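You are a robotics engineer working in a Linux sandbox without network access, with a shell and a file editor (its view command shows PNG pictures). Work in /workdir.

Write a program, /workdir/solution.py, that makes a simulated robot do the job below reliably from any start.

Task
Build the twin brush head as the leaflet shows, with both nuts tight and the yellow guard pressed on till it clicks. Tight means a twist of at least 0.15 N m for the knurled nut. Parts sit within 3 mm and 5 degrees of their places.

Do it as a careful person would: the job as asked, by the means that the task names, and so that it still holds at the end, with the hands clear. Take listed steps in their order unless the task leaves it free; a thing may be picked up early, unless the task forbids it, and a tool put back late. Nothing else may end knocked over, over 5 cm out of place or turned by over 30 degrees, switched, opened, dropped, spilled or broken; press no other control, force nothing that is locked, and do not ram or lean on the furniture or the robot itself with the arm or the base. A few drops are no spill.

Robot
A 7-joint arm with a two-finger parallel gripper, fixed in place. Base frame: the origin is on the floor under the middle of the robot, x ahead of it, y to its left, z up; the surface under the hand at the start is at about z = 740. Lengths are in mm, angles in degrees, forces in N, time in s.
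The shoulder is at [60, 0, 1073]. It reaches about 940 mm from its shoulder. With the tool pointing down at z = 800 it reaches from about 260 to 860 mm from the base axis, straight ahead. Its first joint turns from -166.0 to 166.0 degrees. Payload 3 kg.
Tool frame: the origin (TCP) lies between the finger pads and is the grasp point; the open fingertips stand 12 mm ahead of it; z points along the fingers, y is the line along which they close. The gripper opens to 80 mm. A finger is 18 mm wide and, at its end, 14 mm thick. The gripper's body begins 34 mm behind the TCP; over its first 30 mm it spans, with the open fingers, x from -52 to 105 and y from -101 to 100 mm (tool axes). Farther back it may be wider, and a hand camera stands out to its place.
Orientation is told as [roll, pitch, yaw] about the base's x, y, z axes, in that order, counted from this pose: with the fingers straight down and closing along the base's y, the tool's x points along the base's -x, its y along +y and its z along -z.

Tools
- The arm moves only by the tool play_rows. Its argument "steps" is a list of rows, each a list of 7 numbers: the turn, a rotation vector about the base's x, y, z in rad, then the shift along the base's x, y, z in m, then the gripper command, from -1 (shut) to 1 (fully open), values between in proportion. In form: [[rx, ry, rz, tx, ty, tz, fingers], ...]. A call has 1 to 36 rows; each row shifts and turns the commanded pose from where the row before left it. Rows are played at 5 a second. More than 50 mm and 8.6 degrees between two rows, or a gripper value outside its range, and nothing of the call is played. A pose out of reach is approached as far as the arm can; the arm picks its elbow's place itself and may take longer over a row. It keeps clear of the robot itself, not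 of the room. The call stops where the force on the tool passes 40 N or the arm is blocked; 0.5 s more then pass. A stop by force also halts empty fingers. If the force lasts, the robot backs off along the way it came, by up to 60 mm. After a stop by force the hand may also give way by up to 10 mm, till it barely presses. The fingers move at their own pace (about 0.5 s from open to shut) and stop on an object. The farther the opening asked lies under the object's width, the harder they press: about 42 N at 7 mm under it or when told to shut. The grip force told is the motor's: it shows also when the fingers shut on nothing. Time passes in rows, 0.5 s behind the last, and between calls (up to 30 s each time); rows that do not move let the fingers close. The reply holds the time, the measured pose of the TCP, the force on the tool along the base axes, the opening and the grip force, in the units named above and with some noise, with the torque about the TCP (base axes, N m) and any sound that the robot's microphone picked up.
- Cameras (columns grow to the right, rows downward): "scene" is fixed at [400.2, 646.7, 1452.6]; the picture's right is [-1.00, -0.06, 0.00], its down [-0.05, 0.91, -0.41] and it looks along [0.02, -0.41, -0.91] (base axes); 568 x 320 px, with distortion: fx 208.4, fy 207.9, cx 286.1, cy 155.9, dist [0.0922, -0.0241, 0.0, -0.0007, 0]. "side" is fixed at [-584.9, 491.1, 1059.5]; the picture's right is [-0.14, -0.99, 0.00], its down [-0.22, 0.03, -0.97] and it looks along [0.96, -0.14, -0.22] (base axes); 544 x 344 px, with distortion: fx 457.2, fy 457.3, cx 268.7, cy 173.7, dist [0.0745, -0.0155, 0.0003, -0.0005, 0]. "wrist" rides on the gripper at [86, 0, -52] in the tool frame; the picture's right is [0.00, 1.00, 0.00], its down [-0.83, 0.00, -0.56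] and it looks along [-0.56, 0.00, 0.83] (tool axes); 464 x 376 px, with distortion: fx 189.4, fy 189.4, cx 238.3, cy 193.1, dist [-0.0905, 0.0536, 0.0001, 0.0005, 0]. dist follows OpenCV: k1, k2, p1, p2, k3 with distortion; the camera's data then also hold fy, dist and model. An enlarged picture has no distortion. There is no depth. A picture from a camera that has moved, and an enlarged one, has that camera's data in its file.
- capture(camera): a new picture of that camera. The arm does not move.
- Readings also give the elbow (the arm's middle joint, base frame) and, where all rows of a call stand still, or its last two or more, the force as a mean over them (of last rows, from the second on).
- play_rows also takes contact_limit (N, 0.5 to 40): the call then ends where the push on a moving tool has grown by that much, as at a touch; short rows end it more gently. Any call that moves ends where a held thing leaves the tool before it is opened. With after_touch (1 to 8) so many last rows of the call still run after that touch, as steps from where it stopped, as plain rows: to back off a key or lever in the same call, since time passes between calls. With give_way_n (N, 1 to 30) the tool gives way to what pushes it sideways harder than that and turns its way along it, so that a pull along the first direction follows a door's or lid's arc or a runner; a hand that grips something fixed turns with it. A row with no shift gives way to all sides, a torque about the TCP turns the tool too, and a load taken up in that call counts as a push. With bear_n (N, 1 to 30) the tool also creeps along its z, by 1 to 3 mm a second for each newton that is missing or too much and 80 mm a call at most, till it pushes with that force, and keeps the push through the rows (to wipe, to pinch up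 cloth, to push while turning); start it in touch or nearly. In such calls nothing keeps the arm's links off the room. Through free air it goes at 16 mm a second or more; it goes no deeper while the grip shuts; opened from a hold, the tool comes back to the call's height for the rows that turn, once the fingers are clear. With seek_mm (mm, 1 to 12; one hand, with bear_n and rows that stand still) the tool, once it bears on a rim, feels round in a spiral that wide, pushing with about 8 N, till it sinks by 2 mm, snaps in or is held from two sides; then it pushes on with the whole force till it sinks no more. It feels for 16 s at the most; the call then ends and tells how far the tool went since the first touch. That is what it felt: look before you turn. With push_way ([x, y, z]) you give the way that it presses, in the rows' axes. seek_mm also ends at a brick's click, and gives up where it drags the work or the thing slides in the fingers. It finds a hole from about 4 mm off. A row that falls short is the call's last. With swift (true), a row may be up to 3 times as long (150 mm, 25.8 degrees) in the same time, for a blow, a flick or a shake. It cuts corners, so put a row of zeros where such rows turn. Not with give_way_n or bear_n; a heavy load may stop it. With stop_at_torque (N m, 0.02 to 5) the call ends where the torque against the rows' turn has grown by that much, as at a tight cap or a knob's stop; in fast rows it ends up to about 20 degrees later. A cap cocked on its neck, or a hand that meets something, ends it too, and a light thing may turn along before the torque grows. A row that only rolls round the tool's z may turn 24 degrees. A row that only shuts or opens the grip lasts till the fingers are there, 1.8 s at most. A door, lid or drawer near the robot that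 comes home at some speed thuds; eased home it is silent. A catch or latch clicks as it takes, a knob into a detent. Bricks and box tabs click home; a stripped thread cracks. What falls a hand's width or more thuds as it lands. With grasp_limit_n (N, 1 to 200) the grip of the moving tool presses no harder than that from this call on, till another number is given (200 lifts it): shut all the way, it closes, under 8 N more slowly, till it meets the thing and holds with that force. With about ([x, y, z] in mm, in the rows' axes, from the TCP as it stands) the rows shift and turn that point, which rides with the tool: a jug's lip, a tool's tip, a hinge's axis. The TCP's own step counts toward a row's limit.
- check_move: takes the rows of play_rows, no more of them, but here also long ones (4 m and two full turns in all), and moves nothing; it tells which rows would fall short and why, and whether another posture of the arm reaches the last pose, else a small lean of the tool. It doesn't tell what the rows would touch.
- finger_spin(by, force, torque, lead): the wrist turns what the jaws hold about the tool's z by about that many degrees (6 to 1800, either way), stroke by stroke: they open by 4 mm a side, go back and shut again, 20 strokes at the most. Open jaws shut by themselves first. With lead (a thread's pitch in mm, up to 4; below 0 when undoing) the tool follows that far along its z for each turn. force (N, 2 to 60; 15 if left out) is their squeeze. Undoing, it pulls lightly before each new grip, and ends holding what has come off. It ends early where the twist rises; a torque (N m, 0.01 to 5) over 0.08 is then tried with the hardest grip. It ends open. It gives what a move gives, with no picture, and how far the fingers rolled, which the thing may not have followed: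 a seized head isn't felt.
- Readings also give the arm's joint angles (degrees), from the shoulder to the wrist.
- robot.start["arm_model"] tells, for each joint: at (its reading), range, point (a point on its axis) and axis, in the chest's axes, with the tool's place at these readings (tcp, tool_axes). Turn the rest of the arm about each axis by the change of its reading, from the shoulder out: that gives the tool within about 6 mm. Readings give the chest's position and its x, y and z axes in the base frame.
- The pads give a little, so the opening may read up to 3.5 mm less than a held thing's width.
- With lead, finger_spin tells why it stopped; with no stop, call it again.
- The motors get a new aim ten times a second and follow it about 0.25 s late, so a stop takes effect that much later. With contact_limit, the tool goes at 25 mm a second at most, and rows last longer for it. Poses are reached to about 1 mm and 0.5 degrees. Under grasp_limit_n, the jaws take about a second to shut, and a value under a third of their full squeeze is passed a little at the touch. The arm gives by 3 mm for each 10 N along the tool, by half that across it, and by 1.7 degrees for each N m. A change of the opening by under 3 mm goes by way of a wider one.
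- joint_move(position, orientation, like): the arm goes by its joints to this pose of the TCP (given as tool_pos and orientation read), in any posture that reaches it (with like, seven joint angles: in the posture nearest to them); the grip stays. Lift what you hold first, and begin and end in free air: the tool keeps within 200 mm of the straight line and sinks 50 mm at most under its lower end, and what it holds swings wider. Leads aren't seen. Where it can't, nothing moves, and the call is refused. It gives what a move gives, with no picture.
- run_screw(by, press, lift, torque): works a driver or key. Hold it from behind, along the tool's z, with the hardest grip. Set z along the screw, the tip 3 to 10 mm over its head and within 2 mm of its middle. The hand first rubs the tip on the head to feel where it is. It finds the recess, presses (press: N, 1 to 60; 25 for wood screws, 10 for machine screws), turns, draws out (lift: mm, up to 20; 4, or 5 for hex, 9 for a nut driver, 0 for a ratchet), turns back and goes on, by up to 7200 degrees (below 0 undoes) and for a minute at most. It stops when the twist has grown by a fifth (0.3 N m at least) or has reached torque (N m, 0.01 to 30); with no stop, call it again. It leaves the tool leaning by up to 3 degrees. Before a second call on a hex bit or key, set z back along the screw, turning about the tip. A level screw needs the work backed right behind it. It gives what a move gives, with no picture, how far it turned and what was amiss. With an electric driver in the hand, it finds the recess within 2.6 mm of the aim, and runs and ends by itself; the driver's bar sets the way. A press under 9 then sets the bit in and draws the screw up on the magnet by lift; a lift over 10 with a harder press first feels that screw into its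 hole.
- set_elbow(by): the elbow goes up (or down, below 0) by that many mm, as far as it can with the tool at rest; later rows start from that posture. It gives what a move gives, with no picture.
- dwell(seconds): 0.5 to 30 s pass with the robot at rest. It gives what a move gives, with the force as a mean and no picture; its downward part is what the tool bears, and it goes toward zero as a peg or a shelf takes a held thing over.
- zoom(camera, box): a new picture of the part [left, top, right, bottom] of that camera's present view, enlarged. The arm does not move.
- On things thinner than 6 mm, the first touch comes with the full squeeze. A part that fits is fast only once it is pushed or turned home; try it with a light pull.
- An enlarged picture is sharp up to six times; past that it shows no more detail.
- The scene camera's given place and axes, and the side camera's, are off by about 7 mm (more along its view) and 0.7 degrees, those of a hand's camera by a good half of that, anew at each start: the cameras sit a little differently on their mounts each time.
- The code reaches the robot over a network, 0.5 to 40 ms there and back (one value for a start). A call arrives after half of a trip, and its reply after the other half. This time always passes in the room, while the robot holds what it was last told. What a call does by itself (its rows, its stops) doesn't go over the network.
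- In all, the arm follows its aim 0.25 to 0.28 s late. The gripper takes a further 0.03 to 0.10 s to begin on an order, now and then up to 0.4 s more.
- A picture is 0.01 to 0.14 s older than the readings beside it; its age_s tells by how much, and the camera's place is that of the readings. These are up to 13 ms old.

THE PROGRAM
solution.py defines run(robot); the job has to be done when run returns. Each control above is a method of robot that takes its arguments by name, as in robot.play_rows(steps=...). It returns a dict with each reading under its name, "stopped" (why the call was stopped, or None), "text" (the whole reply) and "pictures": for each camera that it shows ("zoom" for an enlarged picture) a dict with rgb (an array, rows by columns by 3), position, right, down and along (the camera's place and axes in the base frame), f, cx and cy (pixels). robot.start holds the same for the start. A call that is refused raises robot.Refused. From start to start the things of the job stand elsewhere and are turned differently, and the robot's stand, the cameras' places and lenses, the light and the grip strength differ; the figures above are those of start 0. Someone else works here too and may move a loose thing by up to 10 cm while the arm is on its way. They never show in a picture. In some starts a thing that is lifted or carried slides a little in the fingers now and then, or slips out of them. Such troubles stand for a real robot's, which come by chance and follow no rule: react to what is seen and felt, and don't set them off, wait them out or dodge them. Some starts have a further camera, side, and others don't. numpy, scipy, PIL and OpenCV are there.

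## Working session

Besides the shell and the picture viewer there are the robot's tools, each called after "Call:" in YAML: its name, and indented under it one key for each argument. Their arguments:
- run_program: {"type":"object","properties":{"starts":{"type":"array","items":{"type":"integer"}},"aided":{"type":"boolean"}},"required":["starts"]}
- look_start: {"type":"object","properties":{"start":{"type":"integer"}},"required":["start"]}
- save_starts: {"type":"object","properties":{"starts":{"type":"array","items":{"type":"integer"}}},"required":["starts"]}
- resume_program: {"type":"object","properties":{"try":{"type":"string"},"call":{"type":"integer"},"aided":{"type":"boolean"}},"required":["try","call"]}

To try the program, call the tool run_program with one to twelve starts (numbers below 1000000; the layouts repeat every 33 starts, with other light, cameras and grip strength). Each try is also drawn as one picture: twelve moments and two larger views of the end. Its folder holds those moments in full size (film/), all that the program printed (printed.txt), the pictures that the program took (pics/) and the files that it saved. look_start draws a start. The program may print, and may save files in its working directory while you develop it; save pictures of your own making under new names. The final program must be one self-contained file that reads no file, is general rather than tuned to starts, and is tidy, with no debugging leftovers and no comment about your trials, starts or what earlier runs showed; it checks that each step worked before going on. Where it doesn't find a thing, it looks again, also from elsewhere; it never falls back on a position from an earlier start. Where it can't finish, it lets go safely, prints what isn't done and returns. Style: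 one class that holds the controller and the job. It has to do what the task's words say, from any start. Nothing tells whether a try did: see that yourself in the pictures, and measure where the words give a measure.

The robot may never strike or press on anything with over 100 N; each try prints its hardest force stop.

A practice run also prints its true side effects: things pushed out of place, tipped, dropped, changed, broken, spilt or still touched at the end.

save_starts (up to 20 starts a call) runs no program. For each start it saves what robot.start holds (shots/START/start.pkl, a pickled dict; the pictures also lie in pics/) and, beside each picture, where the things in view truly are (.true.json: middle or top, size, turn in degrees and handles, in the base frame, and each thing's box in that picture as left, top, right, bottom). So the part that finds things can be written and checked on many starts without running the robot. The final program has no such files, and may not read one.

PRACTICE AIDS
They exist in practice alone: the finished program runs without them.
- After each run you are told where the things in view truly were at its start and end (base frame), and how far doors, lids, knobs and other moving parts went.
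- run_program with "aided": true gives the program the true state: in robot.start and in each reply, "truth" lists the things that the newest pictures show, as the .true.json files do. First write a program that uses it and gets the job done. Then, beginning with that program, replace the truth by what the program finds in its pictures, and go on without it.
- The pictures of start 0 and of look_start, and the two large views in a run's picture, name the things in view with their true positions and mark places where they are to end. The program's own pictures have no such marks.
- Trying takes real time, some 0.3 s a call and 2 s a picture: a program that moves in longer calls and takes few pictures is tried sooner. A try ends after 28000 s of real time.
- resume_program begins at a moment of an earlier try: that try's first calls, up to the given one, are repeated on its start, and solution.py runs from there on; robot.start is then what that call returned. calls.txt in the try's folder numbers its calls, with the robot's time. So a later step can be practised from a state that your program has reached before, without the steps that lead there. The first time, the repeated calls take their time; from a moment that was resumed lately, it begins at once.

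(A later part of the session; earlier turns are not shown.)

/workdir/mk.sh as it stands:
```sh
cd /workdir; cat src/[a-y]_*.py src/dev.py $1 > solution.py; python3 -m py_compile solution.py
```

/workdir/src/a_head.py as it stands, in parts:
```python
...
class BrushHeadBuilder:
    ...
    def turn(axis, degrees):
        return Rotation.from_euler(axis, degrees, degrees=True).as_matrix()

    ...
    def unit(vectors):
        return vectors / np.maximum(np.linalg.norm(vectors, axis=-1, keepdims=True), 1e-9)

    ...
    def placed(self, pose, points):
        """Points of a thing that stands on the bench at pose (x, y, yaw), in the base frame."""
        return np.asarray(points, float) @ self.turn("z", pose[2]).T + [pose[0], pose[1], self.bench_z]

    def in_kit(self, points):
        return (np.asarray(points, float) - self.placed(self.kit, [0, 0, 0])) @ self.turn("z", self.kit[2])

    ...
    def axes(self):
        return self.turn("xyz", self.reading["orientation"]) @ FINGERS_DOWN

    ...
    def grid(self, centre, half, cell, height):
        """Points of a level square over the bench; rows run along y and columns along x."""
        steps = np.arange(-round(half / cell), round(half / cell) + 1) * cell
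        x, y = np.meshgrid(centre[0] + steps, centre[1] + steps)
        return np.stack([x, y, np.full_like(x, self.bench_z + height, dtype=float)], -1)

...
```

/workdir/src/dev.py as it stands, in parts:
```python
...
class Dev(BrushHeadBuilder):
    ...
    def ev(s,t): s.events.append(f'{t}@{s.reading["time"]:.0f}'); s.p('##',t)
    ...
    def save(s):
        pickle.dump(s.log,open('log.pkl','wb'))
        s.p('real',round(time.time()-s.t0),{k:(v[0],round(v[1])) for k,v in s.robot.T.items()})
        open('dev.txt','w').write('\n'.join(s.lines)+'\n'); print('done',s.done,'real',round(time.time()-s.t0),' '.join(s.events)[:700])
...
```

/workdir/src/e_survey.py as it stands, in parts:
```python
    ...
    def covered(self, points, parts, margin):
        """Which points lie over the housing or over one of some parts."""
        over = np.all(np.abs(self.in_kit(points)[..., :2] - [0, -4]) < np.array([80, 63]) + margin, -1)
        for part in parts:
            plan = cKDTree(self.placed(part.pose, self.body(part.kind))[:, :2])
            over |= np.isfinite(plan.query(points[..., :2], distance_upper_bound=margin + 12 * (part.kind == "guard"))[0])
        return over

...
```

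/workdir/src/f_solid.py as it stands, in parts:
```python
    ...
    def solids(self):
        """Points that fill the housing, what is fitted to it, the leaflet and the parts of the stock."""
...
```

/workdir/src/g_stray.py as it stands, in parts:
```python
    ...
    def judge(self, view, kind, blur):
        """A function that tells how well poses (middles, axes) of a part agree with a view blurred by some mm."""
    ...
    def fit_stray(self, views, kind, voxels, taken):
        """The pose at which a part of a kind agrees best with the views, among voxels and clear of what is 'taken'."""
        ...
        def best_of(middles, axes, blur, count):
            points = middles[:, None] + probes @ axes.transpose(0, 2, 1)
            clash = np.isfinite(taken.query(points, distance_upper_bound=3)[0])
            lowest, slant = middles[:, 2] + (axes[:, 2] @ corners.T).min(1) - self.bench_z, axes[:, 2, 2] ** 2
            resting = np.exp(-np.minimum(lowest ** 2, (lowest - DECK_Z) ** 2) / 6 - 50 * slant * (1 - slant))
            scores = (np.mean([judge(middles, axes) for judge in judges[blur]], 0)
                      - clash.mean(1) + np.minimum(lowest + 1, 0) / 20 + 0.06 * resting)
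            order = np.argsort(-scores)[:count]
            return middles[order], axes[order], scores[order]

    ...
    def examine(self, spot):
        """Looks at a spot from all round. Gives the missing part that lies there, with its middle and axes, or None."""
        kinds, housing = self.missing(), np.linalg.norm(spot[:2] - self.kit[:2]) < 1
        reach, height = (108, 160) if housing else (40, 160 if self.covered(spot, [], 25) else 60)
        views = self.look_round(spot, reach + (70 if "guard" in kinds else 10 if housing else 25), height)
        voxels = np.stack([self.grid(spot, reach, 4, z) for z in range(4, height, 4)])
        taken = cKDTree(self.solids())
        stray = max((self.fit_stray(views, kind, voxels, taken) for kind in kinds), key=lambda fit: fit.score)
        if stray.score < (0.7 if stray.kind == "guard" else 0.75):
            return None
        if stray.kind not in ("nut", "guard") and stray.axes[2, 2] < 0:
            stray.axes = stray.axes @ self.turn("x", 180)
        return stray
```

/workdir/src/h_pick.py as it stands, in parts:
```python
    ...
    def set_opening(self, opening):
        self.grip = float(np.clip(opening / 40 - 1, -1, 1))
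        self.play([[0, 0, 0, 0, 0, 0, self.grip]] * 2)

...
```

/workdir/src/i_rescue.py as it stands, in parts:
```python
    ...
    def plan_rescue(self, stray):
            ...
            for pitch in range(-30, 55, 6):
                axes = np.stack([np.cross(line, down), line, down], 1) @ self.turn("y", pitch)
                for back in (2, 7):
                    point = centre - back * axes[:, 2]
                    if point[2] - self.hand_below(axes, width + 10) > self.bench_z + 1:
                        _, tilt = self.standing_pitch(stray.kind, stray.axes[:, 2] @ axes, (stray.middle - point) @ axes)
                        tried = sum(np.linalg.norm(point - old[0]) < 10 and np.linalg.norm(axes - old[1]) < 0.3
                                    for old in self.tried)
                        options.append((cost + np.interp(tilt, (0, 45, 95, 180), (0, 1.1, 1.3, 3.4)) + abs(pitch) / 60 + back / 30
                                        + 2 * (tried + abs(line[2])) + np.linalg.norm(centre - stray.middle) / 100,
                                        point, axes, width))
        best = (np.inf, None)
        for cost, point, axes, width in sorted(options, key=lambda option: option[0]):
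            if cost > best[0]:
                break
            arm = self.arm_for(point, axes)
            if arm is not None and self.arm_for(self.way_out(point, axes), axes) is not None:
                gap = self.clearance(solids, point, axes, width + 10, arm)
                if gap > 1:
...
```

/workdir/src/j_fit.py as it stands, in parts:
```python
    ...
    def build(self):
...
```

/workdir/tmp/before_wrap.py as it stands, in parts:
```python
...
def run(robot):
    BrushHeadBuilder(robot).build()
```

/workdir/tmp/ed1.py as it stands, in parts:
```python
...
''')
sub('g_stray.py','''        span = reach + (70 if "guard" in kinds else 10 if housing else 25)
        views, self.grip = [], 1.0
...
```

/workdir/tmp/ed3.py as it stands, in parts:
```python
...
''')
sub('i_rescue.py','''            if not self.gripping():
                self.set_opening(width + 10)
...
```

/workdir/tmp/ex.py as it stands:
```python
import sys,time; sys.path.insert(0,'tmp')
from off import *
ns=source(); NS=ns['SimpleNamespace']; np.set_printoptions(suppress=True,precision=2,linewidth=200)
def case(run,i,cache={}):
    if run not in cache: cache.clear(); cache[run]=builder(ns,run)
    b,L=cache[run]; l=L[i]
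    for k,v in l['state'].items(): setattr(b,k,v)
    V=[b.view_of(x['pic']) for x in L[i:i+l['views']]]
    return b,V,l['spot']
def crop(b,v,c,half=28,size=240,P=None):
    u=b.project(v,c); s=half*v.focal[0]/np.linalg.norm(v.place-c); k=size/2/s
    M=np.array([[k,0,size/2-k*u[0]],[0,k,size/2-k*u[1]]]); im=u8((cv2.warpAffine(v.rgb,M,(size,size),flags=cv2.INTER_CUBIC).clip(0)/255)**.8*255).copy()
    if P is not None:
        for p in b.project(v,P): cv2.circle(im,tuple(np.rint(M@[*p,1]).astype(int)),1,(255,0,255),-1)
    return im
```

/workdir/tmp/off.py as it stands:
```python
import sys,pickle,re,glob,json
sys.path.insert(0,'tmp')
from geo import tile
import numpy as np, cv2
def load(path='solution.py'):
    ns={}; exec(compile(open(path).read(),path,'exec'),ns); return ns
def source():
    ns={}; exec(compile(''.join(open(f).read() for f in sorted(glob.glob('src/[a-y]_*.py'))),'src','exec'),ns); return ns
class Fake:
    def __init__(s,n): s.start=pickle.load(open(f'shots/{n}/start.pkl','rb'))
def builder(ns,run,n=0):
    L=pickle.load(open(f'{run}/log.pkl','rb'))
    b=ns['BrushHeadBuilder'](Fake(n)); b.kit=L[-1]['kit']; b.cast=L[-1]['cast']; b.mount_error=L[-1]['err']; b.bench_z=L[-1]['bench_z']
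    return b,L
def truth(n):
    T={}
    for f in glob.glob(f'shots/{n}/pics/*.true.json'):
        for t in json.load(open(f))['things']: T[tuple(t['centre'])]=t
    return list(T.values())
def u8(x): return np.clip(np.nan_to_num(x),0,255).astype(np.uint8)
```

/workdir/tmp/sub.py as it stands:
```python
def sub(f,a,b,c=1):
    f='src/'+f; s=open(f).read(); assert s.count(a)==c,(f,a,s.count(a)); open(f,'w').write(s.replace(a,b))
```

```bash
cd /workdir && cat > tmp/ed4.py <<'EOF'
import sys; sys.path.insert(0,'tmp')
from sub import sub
sub('i_rescue.py','''                        options.append((cost + np.interp(tilt, (0, 45, 95, 180), (0, 1.1, 1.3, 3.4)) + abs(pitch) / 60 + back / 30
                                        + 2 * (tried + abs(line[2])) + np.linalg.norm(centre - stray.middle) / 100,
                                        point, axes, width))''','''                        options.append((cost + np.interp(tilt, (0, 45, 95, 180), (0, 1.1, 1.3, 3.4)) + abs(pitch) / 60
                                        + 2 * (tried + abs(line[2])) + back / 30
                                        + np.linalg.norm(centre - stray.middle) / 100, point, axes, width))''')
sub('g_stray.py','''            scores = (np.mean([judge(middles, axes) for judge in judges[blur]], 0)
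''','''            rays = self.unit(np.array([view.place for view in views])[:, None, None] - middles[:, None])
            hidden = np.isfinite(taken.query(middles[:, None] + rays * np.arange(size, 130, 8)[:, None],
                                             distance_upper_bound=4)[0]).any(2)
            scores = (np.average([judge(middles, axes) for judge in judges[blur]], 0, 1 - 0.8 * hidden)
''')
EOF
python3 tmp/ed4.py; cat > tmp/reg.py <<'EOF'
import sys,time; sys.path.insert(0,'tmp')
from ex import *
from multiprocessing import Pool
def job(run):
    cv2.setNumThreads(1); out=[]
    txt=open(run+'/dev.txt').read()
    for m in re.finditer(r'^examine#(\d+) (\[.*?\]) r \d+ (\[.*?\]) cpu (\S+) -> (.*)$',txt,re.M):
        old=re.findall(r"([a-z]{3})(-?\d\.\d\d)",m[3])
        if not old: continue
        k,s=max(old,key=lambda x:float(x[1])); s=float(s)
        if s==0 or (s>.92 and k!='nut') or k=='gua': continue
        b,V,spot=case(run,int(m[1])); housing=np.linalg.norm(spot[:2]-b.kit[:2])<1
        reach,height=(108,160) if housing else (40,160 if b.covered(spot,[],25) else 60)
        vox=np.stack([b.grid(spot,reach,4,z) for z in range(4,height,4)]); t=time.time()
        kind=[x for x in ns['PARTS'] if x[:3]==k][0]
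        r=b.fit_stray(V,kind,vox,ns['cKDTree'](b.solids()))
        out.append(f"{run[5:]} #{m[1]} {m[2]} {k} {s:.2f} -> {r.score:.2f} {b.in_kit(r.middle).round() if r.score else ''} {(r.axes[:,2]@b.turn('z',b.kit[2])).round(1) if r.score else ''} {time.time()-t:.1f}s | {m[5][8:60]}")
    return out
if __name__=='__main__':
    runs=sorted(f[:-8] for f in glob.glob('runs/02[0-9]*/dev.txt')+glob.glob('runs/030*/dev.txt'))
    with Pool(2) as P:
        for o in P.imap(job,runs):
            for l in o: print(l,flush=True)
EOF
timeout 570 python3 tmp/reg.py
```

```text
020_start11 #128 [0.0, 0.0] rol 0.79 -> 0.95 [ 42. -62.  60.] [-0.  0.  1.] 1.7s | ', '[41.9, -62.3, 59.5]', 'up', [0.02, 0.01, 1.0])
020_start2 #120 [0.0, 0.0] nut 0.36 -> 0.36 [ 11.  23. 159.] [0.  0.7 0.7] 2.1s | 
020_start2 #124 [237.3, -52.3] nut 0.88 -> 0.88 [237. -57.  12.] [-1.   0.2 -0. ] 4.5s | '[236.6, -57.2, 12.3]', 'up', [-0.99, 0.13, 0.0])
020_start2 #128 [447.3, -182.4] nut 0.87 -> 0.87 [ 443. -180.   13.] [-0.4  0.9 -0. ] 4.3s | '[443.4, -179.9, 12.8]', 'up', [-0.39, 0.92, -0.03])
020_start2 #132 [492.6, -182.4] nut 0.88 -> 0.88 [ 500. -181.   12.] [0.9 0.3 0. ] 4.3s | '[499.9, -181.1, 12.1]', 'up', [0.94, 0.33, 0.01])
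020_start2 #136 [345.5, -148.5] nut 0.95 -> 0.95 [ 350. -139.   11.] [0. 0. 1.] 4.2s | '[350.6, -139.1, 10.7]', 'up', [0.01, 0.04, 1.0])
020_start3 #27 [-323.4, 201.8] nut 0.97 -> 0.97 [-326.  201.   11.] [0. 0. 1.] 4.6s | '[-326.1, 201.3, 10.6]', 'up', [0.03, 0.0, 1.0])
020_start3 #138 [-529.5, 81.1] nut 0.39 -> 0.40 [-496.   90.   29.] [0.4 0.2 0.9] 1.8s | 
020_start3 #142 [-527.6, 112.3] nut 0.40 -> 0.41 [-543.  120.   29.] [ 0.4 -0.1 -0.9] 4.4s | 
020_start3 #146 [0.0, 0.0] nut 0.44 -> 0.49 [41. 96. 51.] [0.9 0.4 0. ] 4.7s | 
020_start3 #165 [0.0, 0.0] nut 0.45 -> 0.49 [42. 94. 51.] [0.9 0.4 0. ] 4.7s | 
020_start3 #169 [-532.5, 79.1] nut 0.39 -> 0.39 [-545.   54.   28.] [-0.3 -0.1  0.9] 1.7s | 
020_start3 #173 [-536.9, 28.9] nut 0.43 -> 0.43 [-497.   23.   28.] [-0.4  0.2 -0.9] 4.1s | 
020_start3 #192 [-375.3, 239.9] nut 0.94 -> 0.94 [-382.  230.   11.] [ 0.  0. -1.] 3.9s | '[-382.3, 230.2, 10.9]', 'up', [0.02, -0.02, -1.0])
020_start3 #196 [-323.6, 105.8] nut 0.88 -> 0.89 [-326.  109.   13.] [ 0.5 -0.9  0.1] 4.0s | '[-326.2, 109.1, 12.4]', 'up', [0.5, -0.87, 0.03])
020_start3 #200 [-291.7, 41.7] nut 0.96 -> 0.96 [-290.   43.   11.] [0. 0. 1.] 4.2s | '[-290.4, 43.2, 10.9]', 'up', [0.02, 0.05, 1.0])
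020_start4 #61 [0.0, 0.0] col 0.56 -> 0.59 [ -51. -100.   23.] [-0.1 -0.3  0.9] 2.5s | 
020_start4 #144 [0.0, 0.0] col 0.43 -> 0.52 [ 2. 16. 69.] [ 0.5 -0.1  0.9] 2.3s | 
020_start4 #195 [0.0, 0.0] col 0.63 -> 0.70 [ 1. 31. 75.] [ 0.  -1.   0.2] 2.3s | 
020_start4 #228 [112.0, -81.1] nut 0.95 -> 0.95 [112. -82.  10.] [0. 0. 1.] 4.2s | '[112.5, -82.0, 10.2]', 'up', [-0.0, 0.0, 1.0])
020_start4 #249 [195.1, 130.0] nut 0.36 -> 0.42 [167. 130.  12.] [ 1. -0.  0.] 4.2s | 
020_start4 #253 [0.0, 0.0] nut 0.77 -> 0.89 [ 62. -43.  51.] [ 0. -0.  1.] 4.6s | '[62.3, -43.3, 50.7]', 'up', [0.04, -0.01, 1.0])
020_start4 #257 [-172.2, -150.6] nut 0.95 -> 0.96 [-173. -151.   10.] [-0.  0.  1.] 4.5s | '[-172.7, -150.6, 10.2]', 'up', [0.01, 0.01, 1.0])
020_start5 #164 [0.0, 0.0] nut 0.87 -> 0.87 [-24.  -0. 138.] [-0. -0.  1.] 4.6s | '[-24.5, -0.2, 137.5]', 'up', [-0.01, 0.01, 1.0])
020_start6 #87 [5.5, 82.3] ste 0.88 -> 0.88 [10. 79. 25.] [-0.   0.8  0.6] 1.5s | wheel', '[10.0, 79.2, 24.3]', 'up', [0.0, 0.75, 0.66
020_start6 #153 [-58.7, -218.3] nut 0.37 -> 0.34 [ -47. -269.   12.] [ 0. -1. -0.] 1.6s | 
020_start6 #157 [0.0, 0.0] nut 0.85 -> 0.85 [ 25.  -2. 138.] [0.  0.1 1. ] 4.4s | '[24.7, -1.3, 137.8]', 'up', [0.02, 0.06, 1.0])
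023_start15 #72 [255.0, -102.9] nut 0.96 -> 0.96 [ 254. -104.   10.] [-0.  0.  1.] 4.4s | '[254.4, -103.9, 10.4]', 'up', [-0.02, 0.03, 1.0])
023_start15 #98 [0.0, 0.0] nut 0.84 -> 0.84 [ 24.   1. 137.] [ 0.  -0.1  1. ] 4.5s | '[24.3, 0.6, 137.0]', 'up', [0.03, -0.05, 1.0])
023_start18 #81 [322.8, -126.0] nut 0.96 -> 0.96 [ 323. -125.   11.] [0. 0. 1.] 3.8s | '[323.1, -125.3, 11.0]', 'up', [0.01, -0.01, 1.0])
025_start15 #73 [255.0, -103.0] nut 0.96 -> 0.96 [ 254. -104.   11.] [0.  0.1 1. ] 4.5s | '[253.6, -104.2, 10.8]', 'up', [0.0, 0.05, 1.0])
025_start18 #106 [402.0, -182.6] nut 0.95 -> 0.96 [ 403. -182.   11.] [-0.1  0.   1. ] 3.9s | '[401.9, -181.4, 10.7]', 'up', [-0.0, 0.01, 1.0])
025_start19 #88 [227.9, 165.0] nut 0.98 -> 0.98 [229. 166.  11.] [ 0. -0. -1.] 4.4s | '[228.8, 166.1, 11.0]', 'up', [0.02, -0.01, -1.0])
025_start19 #92 [-156.0, -167.0] nut 0.90 -> 0.90 [-160. -163.   12.] [ 0.7 -0.7  0. ] 4.4s | '[-160.2, -163.4, 12.2]', 'up', [0.7, -0.72, 0.02])
025_start19 #96 [-140.0, -183.0] nut 0.96 -> 0.96 [-144. -182.   10.] [ 0. -0.  1.] 4.3s | '[-143.8, -181.8, 10.2]', 'up', [0.0, -0.01, 1.0])
025_start5 #154 [285.2, 63.5] nut 0.87 -> 0.87 [287.  60.  12.] [1.  0.2 0.1] 4.3s | '[286.9, 59.8, 12.5]', 'up', [0.97, 0.25, 0.01])
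025_start5 #158 [260.0, -71.1] nut 0.94 -> 0.93 [261. -60.  11.] [-0.   0.1  1. ] 4.1s | '[260.9, -59.7, 10.6]', 'up', [-0.0, -0.0, 1.0])
030_start34 #145 [289.9, -165.3] nut 0.98 -> 0.98 [ 289. -165.   11.] [ 0.  0. -1.] 4.2s | '[289.4, -165.2, 11.2]', 'up', [0.03, 0.02, -1.0])
030_start34 #149 [-164.0, -158.9] nut 0.89 -> 0.89 [-166. -156.   12.] [ 0.4 -0.9  0. ] 4.0s | '[-165.6, -156.4, 12.8]', 'up', [0.45, -0.89, -0.0])
030_start34 #153 [-152.8, -170.3] nut 0.95 -> 0.95 [-159. -163.   11.] [0.  0.1 1. ] 4.0s | '[-158.2, -162.2, 10.6]', 'up', [-0.04, 0.02, 1.0])
030_start36 #23 [0.0, 0.0] rol 0.40 -> 0.40 [33. 91. 50.] [ 0.9  0.4 -0. ] 1.8s | 
030_start36 #88 [0.0, 0.0] nut 0.44 -> 0.44 [42. 91. 51.] [ 1. -0. -0.] 4.5s | 
030_start36 #128 [0.0, 0.0] nut 0.39 -> 0.48 [43. 94. 51.] [-0.3  0.9 -0. ] 4.4s | 
030_start36 #151 [0.0, 0.0] nut 0.43 -> 0.47 [42. 95. 52.] [ 0.9  0.4 -0. ] 4.1s | 
030_start36 #155 [-535.5, 31.6] nut 0.43 -> 0.39 [-544.   56.   31.] [0.  0.2 1. ] 1.5s | 
030_start36 #159 [-526.0, 83.1] nut 0.40 -> 0.40 [-543.   53.   28.] [ 0.4 -0.2 -0.9] 3.6s | 
030_start36 #178 [0.0, 0.0] nut 0.43 -> 0.48 [41. 95. 52.] [0.9 0.5 0. ] 3.9s | 
030_start36 #197 [0.0, 0.0] nut 0.42 -> 0.48 [41. 95. 51.] [0.9 0.5 0. ] 3.9s | 
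030_start36 #201 [-531.3, 32.5] nut 0.43 -> 0.43 [-497.   22.   29.] [-0.4  0.2 -0.9] 3.9s | 
030_start36 #205 [-530.5, 138.3] nut 0.43 -> 0.44 [-495.  154.   27.] [0.4 0.2 0.9] 4.0s | 
030_start36 #209 [-486.0, 103.1] nut 0.40 -> 0.40 [-496.   88.   29.] [-0.4  0.1 -0.9] 4.1s | 
030_start36 #213 [-517.9, 167.1] nut 0.42 -> 0.43 [-498.  153.   28.] [-0.4 -0.2 -0.9] 4.0s | 
030_start36 #232 [0.0, 0.0] nut 0.38 -> 0.47 [43. 94. 51.] [-0.3  0.9  0. ] 4.4s | 
030_start36 #251 [0.0, 0.0] nut 0.45 -> 0.48 [42. 95. 52.] [0.9 0.4 0. ] 4.6s | 
030_start43 #23 [0.0, 0.0] rol 0.37 -> 0.37 [69. 89. 50.] [-0.6  0.8 -0. ] 1.7s | 
030_start43 #104 [0.0, 0.0] nut 0.77 -> 0.78 [ 25.  -0. 145.] [-0. -0.  1.] 4.0s | '[24.5, -0.3, 145.1]', 'up', [-0.0, 0.01, 1.0])
030_start43 #108 [-219.9, -38.6] nut 0.96 -> 0.96 [-220.  -52.   11.] [0. 0. 1.] 3.7s | '[-220.0, -52.1, 10.4]', 'up', [-0.0, 0.01, 1.0])
030_start43 #112 [0.0, 0.0] rol 0.46 -> 0.41 [68. 89. 50.] [ 0.6 -0.8  0. ] 1.4s | 
030_start43 #140 [-44.1, 185.4] nut 0.82 -> 0.82 [-39. 183.  13.] [ 0.9  0.5 -0. ] 3.7s | '[-39.4, 182.8, 12.6]', 'up', [0.86, 0.51, 0.03])
030_start43 #159 [-44.1, 185.4] nut 0.82 -> 0.82 [-39. 183.  12.] [ 0.9  0.5 -0. ] 3.7s | '[-39.4, 182.7, 12.0]', 'up', [0.86, 0.51, 0.01])
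030_start43 #182 [-42.1, 185.5] nut 0.82 -> 0.82 [-40. 183.  12.] [0.9 0.5 0. ] 3.9s | '[-39.8, 183.2, 11.9]', 'up', [0.86, 0.51, -0.01])
030_start43 #201 [-44.1, 185.4] nut 0.82 -> 0.82 [-40. 183.  12.] [0.8 0.5 0. ] 4.0s | '[-39.5, 183.2, 11.8]', 'up', [0.85, 0.52, 0.01])
030_start43 #220 [-44.1, 185.4] nut 0.83 -> 0.83 [-39. 183.  12.] [ 0.9  0.5 -0. ] 4.2s | '[-39.5, 183.1, 12.2]', 'up', [0.87, 0.49, 0.02])
030_start43 #224 [-219.8, 57.4] nut 0.88 -> 0.88 [-229.   58.   12.] [ 0.1 -1.  -0. ] 4.1s | '[-229.1, 57.8, 12.2]', 'up', [0.08, -1.0, -0.01])
030_start43 #228 [-267.9, -6.5] nut 0.97 -> 0.97 [-269.    3.   11.] [-0.  0.  1.] 4.1s | '[-268.8, 3.0, 10.7]', 'up', [-0.02, 0.04, 1.0])
030_start43 #236 [0.0, 0.0] rol 0.43 -> 0.42 [68. 89. 50.] [ 0.6 -0.8 -0. ] 1.5s | 
030_start43 #264 [0.0, 0.0] nut 0.43 -> 0.50 [63. 98. 51.] [-0.9 -0.5  0. ] 4.5s | 
030_start43 #287 [0.0, 0.0] nut 0.43 -> 0.50 [64. 98. 51.] [-0.8 -0.5  0. ] 4.1s | 
030_start43 #291 [138.1, -33.2] nut 0.55 -> 0.66 [145. -37.  12.] [-0.7 -0.7  0. ] 3.9s | 
030_start43 #314 [0.0, 0.0] nut 0.42 -> 0.49 [64. 98. 52.] [ 0.8  0.5 -0. ] 4.1s | 
030_start43 #337 [0.0, 0.0] nut 0.44 -> 0.50 [64. 98. 51.] [-0.8 -0.5  0. ] 3.9s | 
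030_start43 #341 [138.1, -37.2] nut 0.51 -> 0.66 [145. -37.  12.] [-0.7 -0.7 -0. ] 4.0s | 
030_start44 #140 [292.0, -47.4] nut 0.96 -> 0.96 [290. -47.  11.] [0. 0. 1.] 4.1s | '[290.6, -46.7, 10.5]', 'up', [0.02, 0.02, 1.0])
```

```bash
cd /workdir && cat > tmp/e4.py <<'EOF'
import sys; sys.path.insert(0,'tmp')
from ex import *
rows=[]
for i,c in ((195,[1,31,75]),(61,[-51,-100,23])):
    b,V,spot=case('runs/020_start4',i)
    c=b.placed(b.kit,c)
    rows.append(np.hstack([crop(b,v,c,60,300,P=c[None]) for v in V]))
cv2.imwrite('tmp/v2.png',np.vstack(rows)[...,::-1])
EOF
python3 tmp/e4.py; grep -n -A8 "examine#195" runs/020_start4/dev.txt | cut -c1-200
```

```text
168:examine#195 [0.0, 0.0] r 545 ['col0.63'] cpu 3.7 -> None
169-## ex:-
170-examine#199 [468.6, 230.1] r 693 ['col1.21'] cpu 4.3 -> ('collar', '[470.1, 230.7, 7.7]', 'up', [-0.01, -0.01, 1.0])
171-## ex:col
172-grasp collar [736.7, -155.1, -7.7] r 694 turn 35 along 0.0 t 1165.9
173-  fit#204 collar bench q1.00/1.00 d [-0.0, 0.5, -0.1] rot [-0.0, 0.0, 18.8] gap 40.0
174-  fit#205 collar hand q0.79/1.00 d [-0.3, 0.1, -0.4] rot [-0.2, -0.2, 18.8] gap 22.6
175-  release t 1186.9 kit [-25.4, 0.1, 129.0] o [0.2, 0.0, 71.3] F [-0.7, 0.1, -0.1] gap 22.6 21.9 
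176-   foot 113.71 elbow J3 8.2
```

View /workdir/tmp/v2.png

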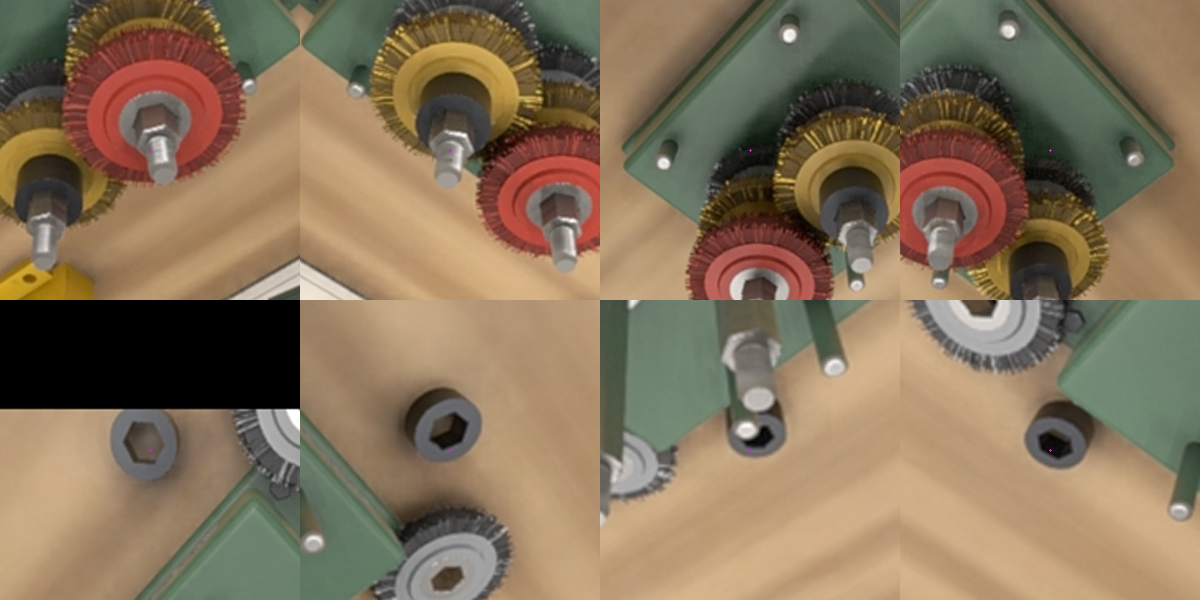

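```bash
cd /workdir && cat > tmp/ed5.py <<'EOF'
import sys; sys.path.insert(0,'tmp')
from sub import sub
sub('g_stray.py','''        if stray.score < (0.7 if stray.kind == "guard" else 0.75):''','''        if stray.score < {"nut": 0.62, "guard": 0.7, "collar": 0.82}.get(stray.kind, 0.75):''')
EOF
python3 tmp/ed5.py; sed -n '/def examine/,$p' src/g_stray.py; cat > tmp/nutdrop.py <<'EOF'
import random
class Drop(Dev):
    """Test harness: lets a nut go over its stud, and knocks nothing else."""
    once=True
    def tighten(s,place):
        if s.once and s.held and len(s.fitted)==s.which:
            s.once=False; s.ev('DROP:onstud'); s.set_opening(36); return False
        return super().tighten(place)
def run(robot):
    b=Drop(robot); b.which=12+int(abs(robot.start['pictures']['scene']['position'][0])*10)%2
    try: b.build()
    finally: b.save()
EOF
bash mk.sh tmp/nutdrop.py; python3 tmp/chk.py
```

```text
    def examine(self, spot):
        """Looks at a spot from all round. Gives the missing part that lies there, with its middle and axes, or None."""
        kinds, housing = self.missing(), np.linalg.norm(spot[:2] - self.kit[:2]) < 1
        reach, height = (108, 160) if housing else (40, 160 if self.covered(spot, [], 25) else 60)
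        views = self.look_round(spot, reach + (70 if "guard" in kinds else 10 if housing else 25), height)
        voxels = np.stack([self.grid(spot, reach, 4, z) for z in range(4, height, 4)])
        taken = cKDTree(self.solids())
        stray = max((self.fit_stray(views, kind, voxels, taken) for kind in kinds), key=lambda fit: fit.score)
        if stray.score < {"nut": 0.62, "guard": 0.7, "collar": 0.82}.get(stray.kind, 0.75):
            return None
        if stray.kind not in ("nut", "guard") and stray.axes[2, 2] < 0:
            stray.axes = stray.axes @ self.turn("x", 180)
        return stray
undefined set()
unused {'build', '__init__'}
undef names set()
unused globals set()
```

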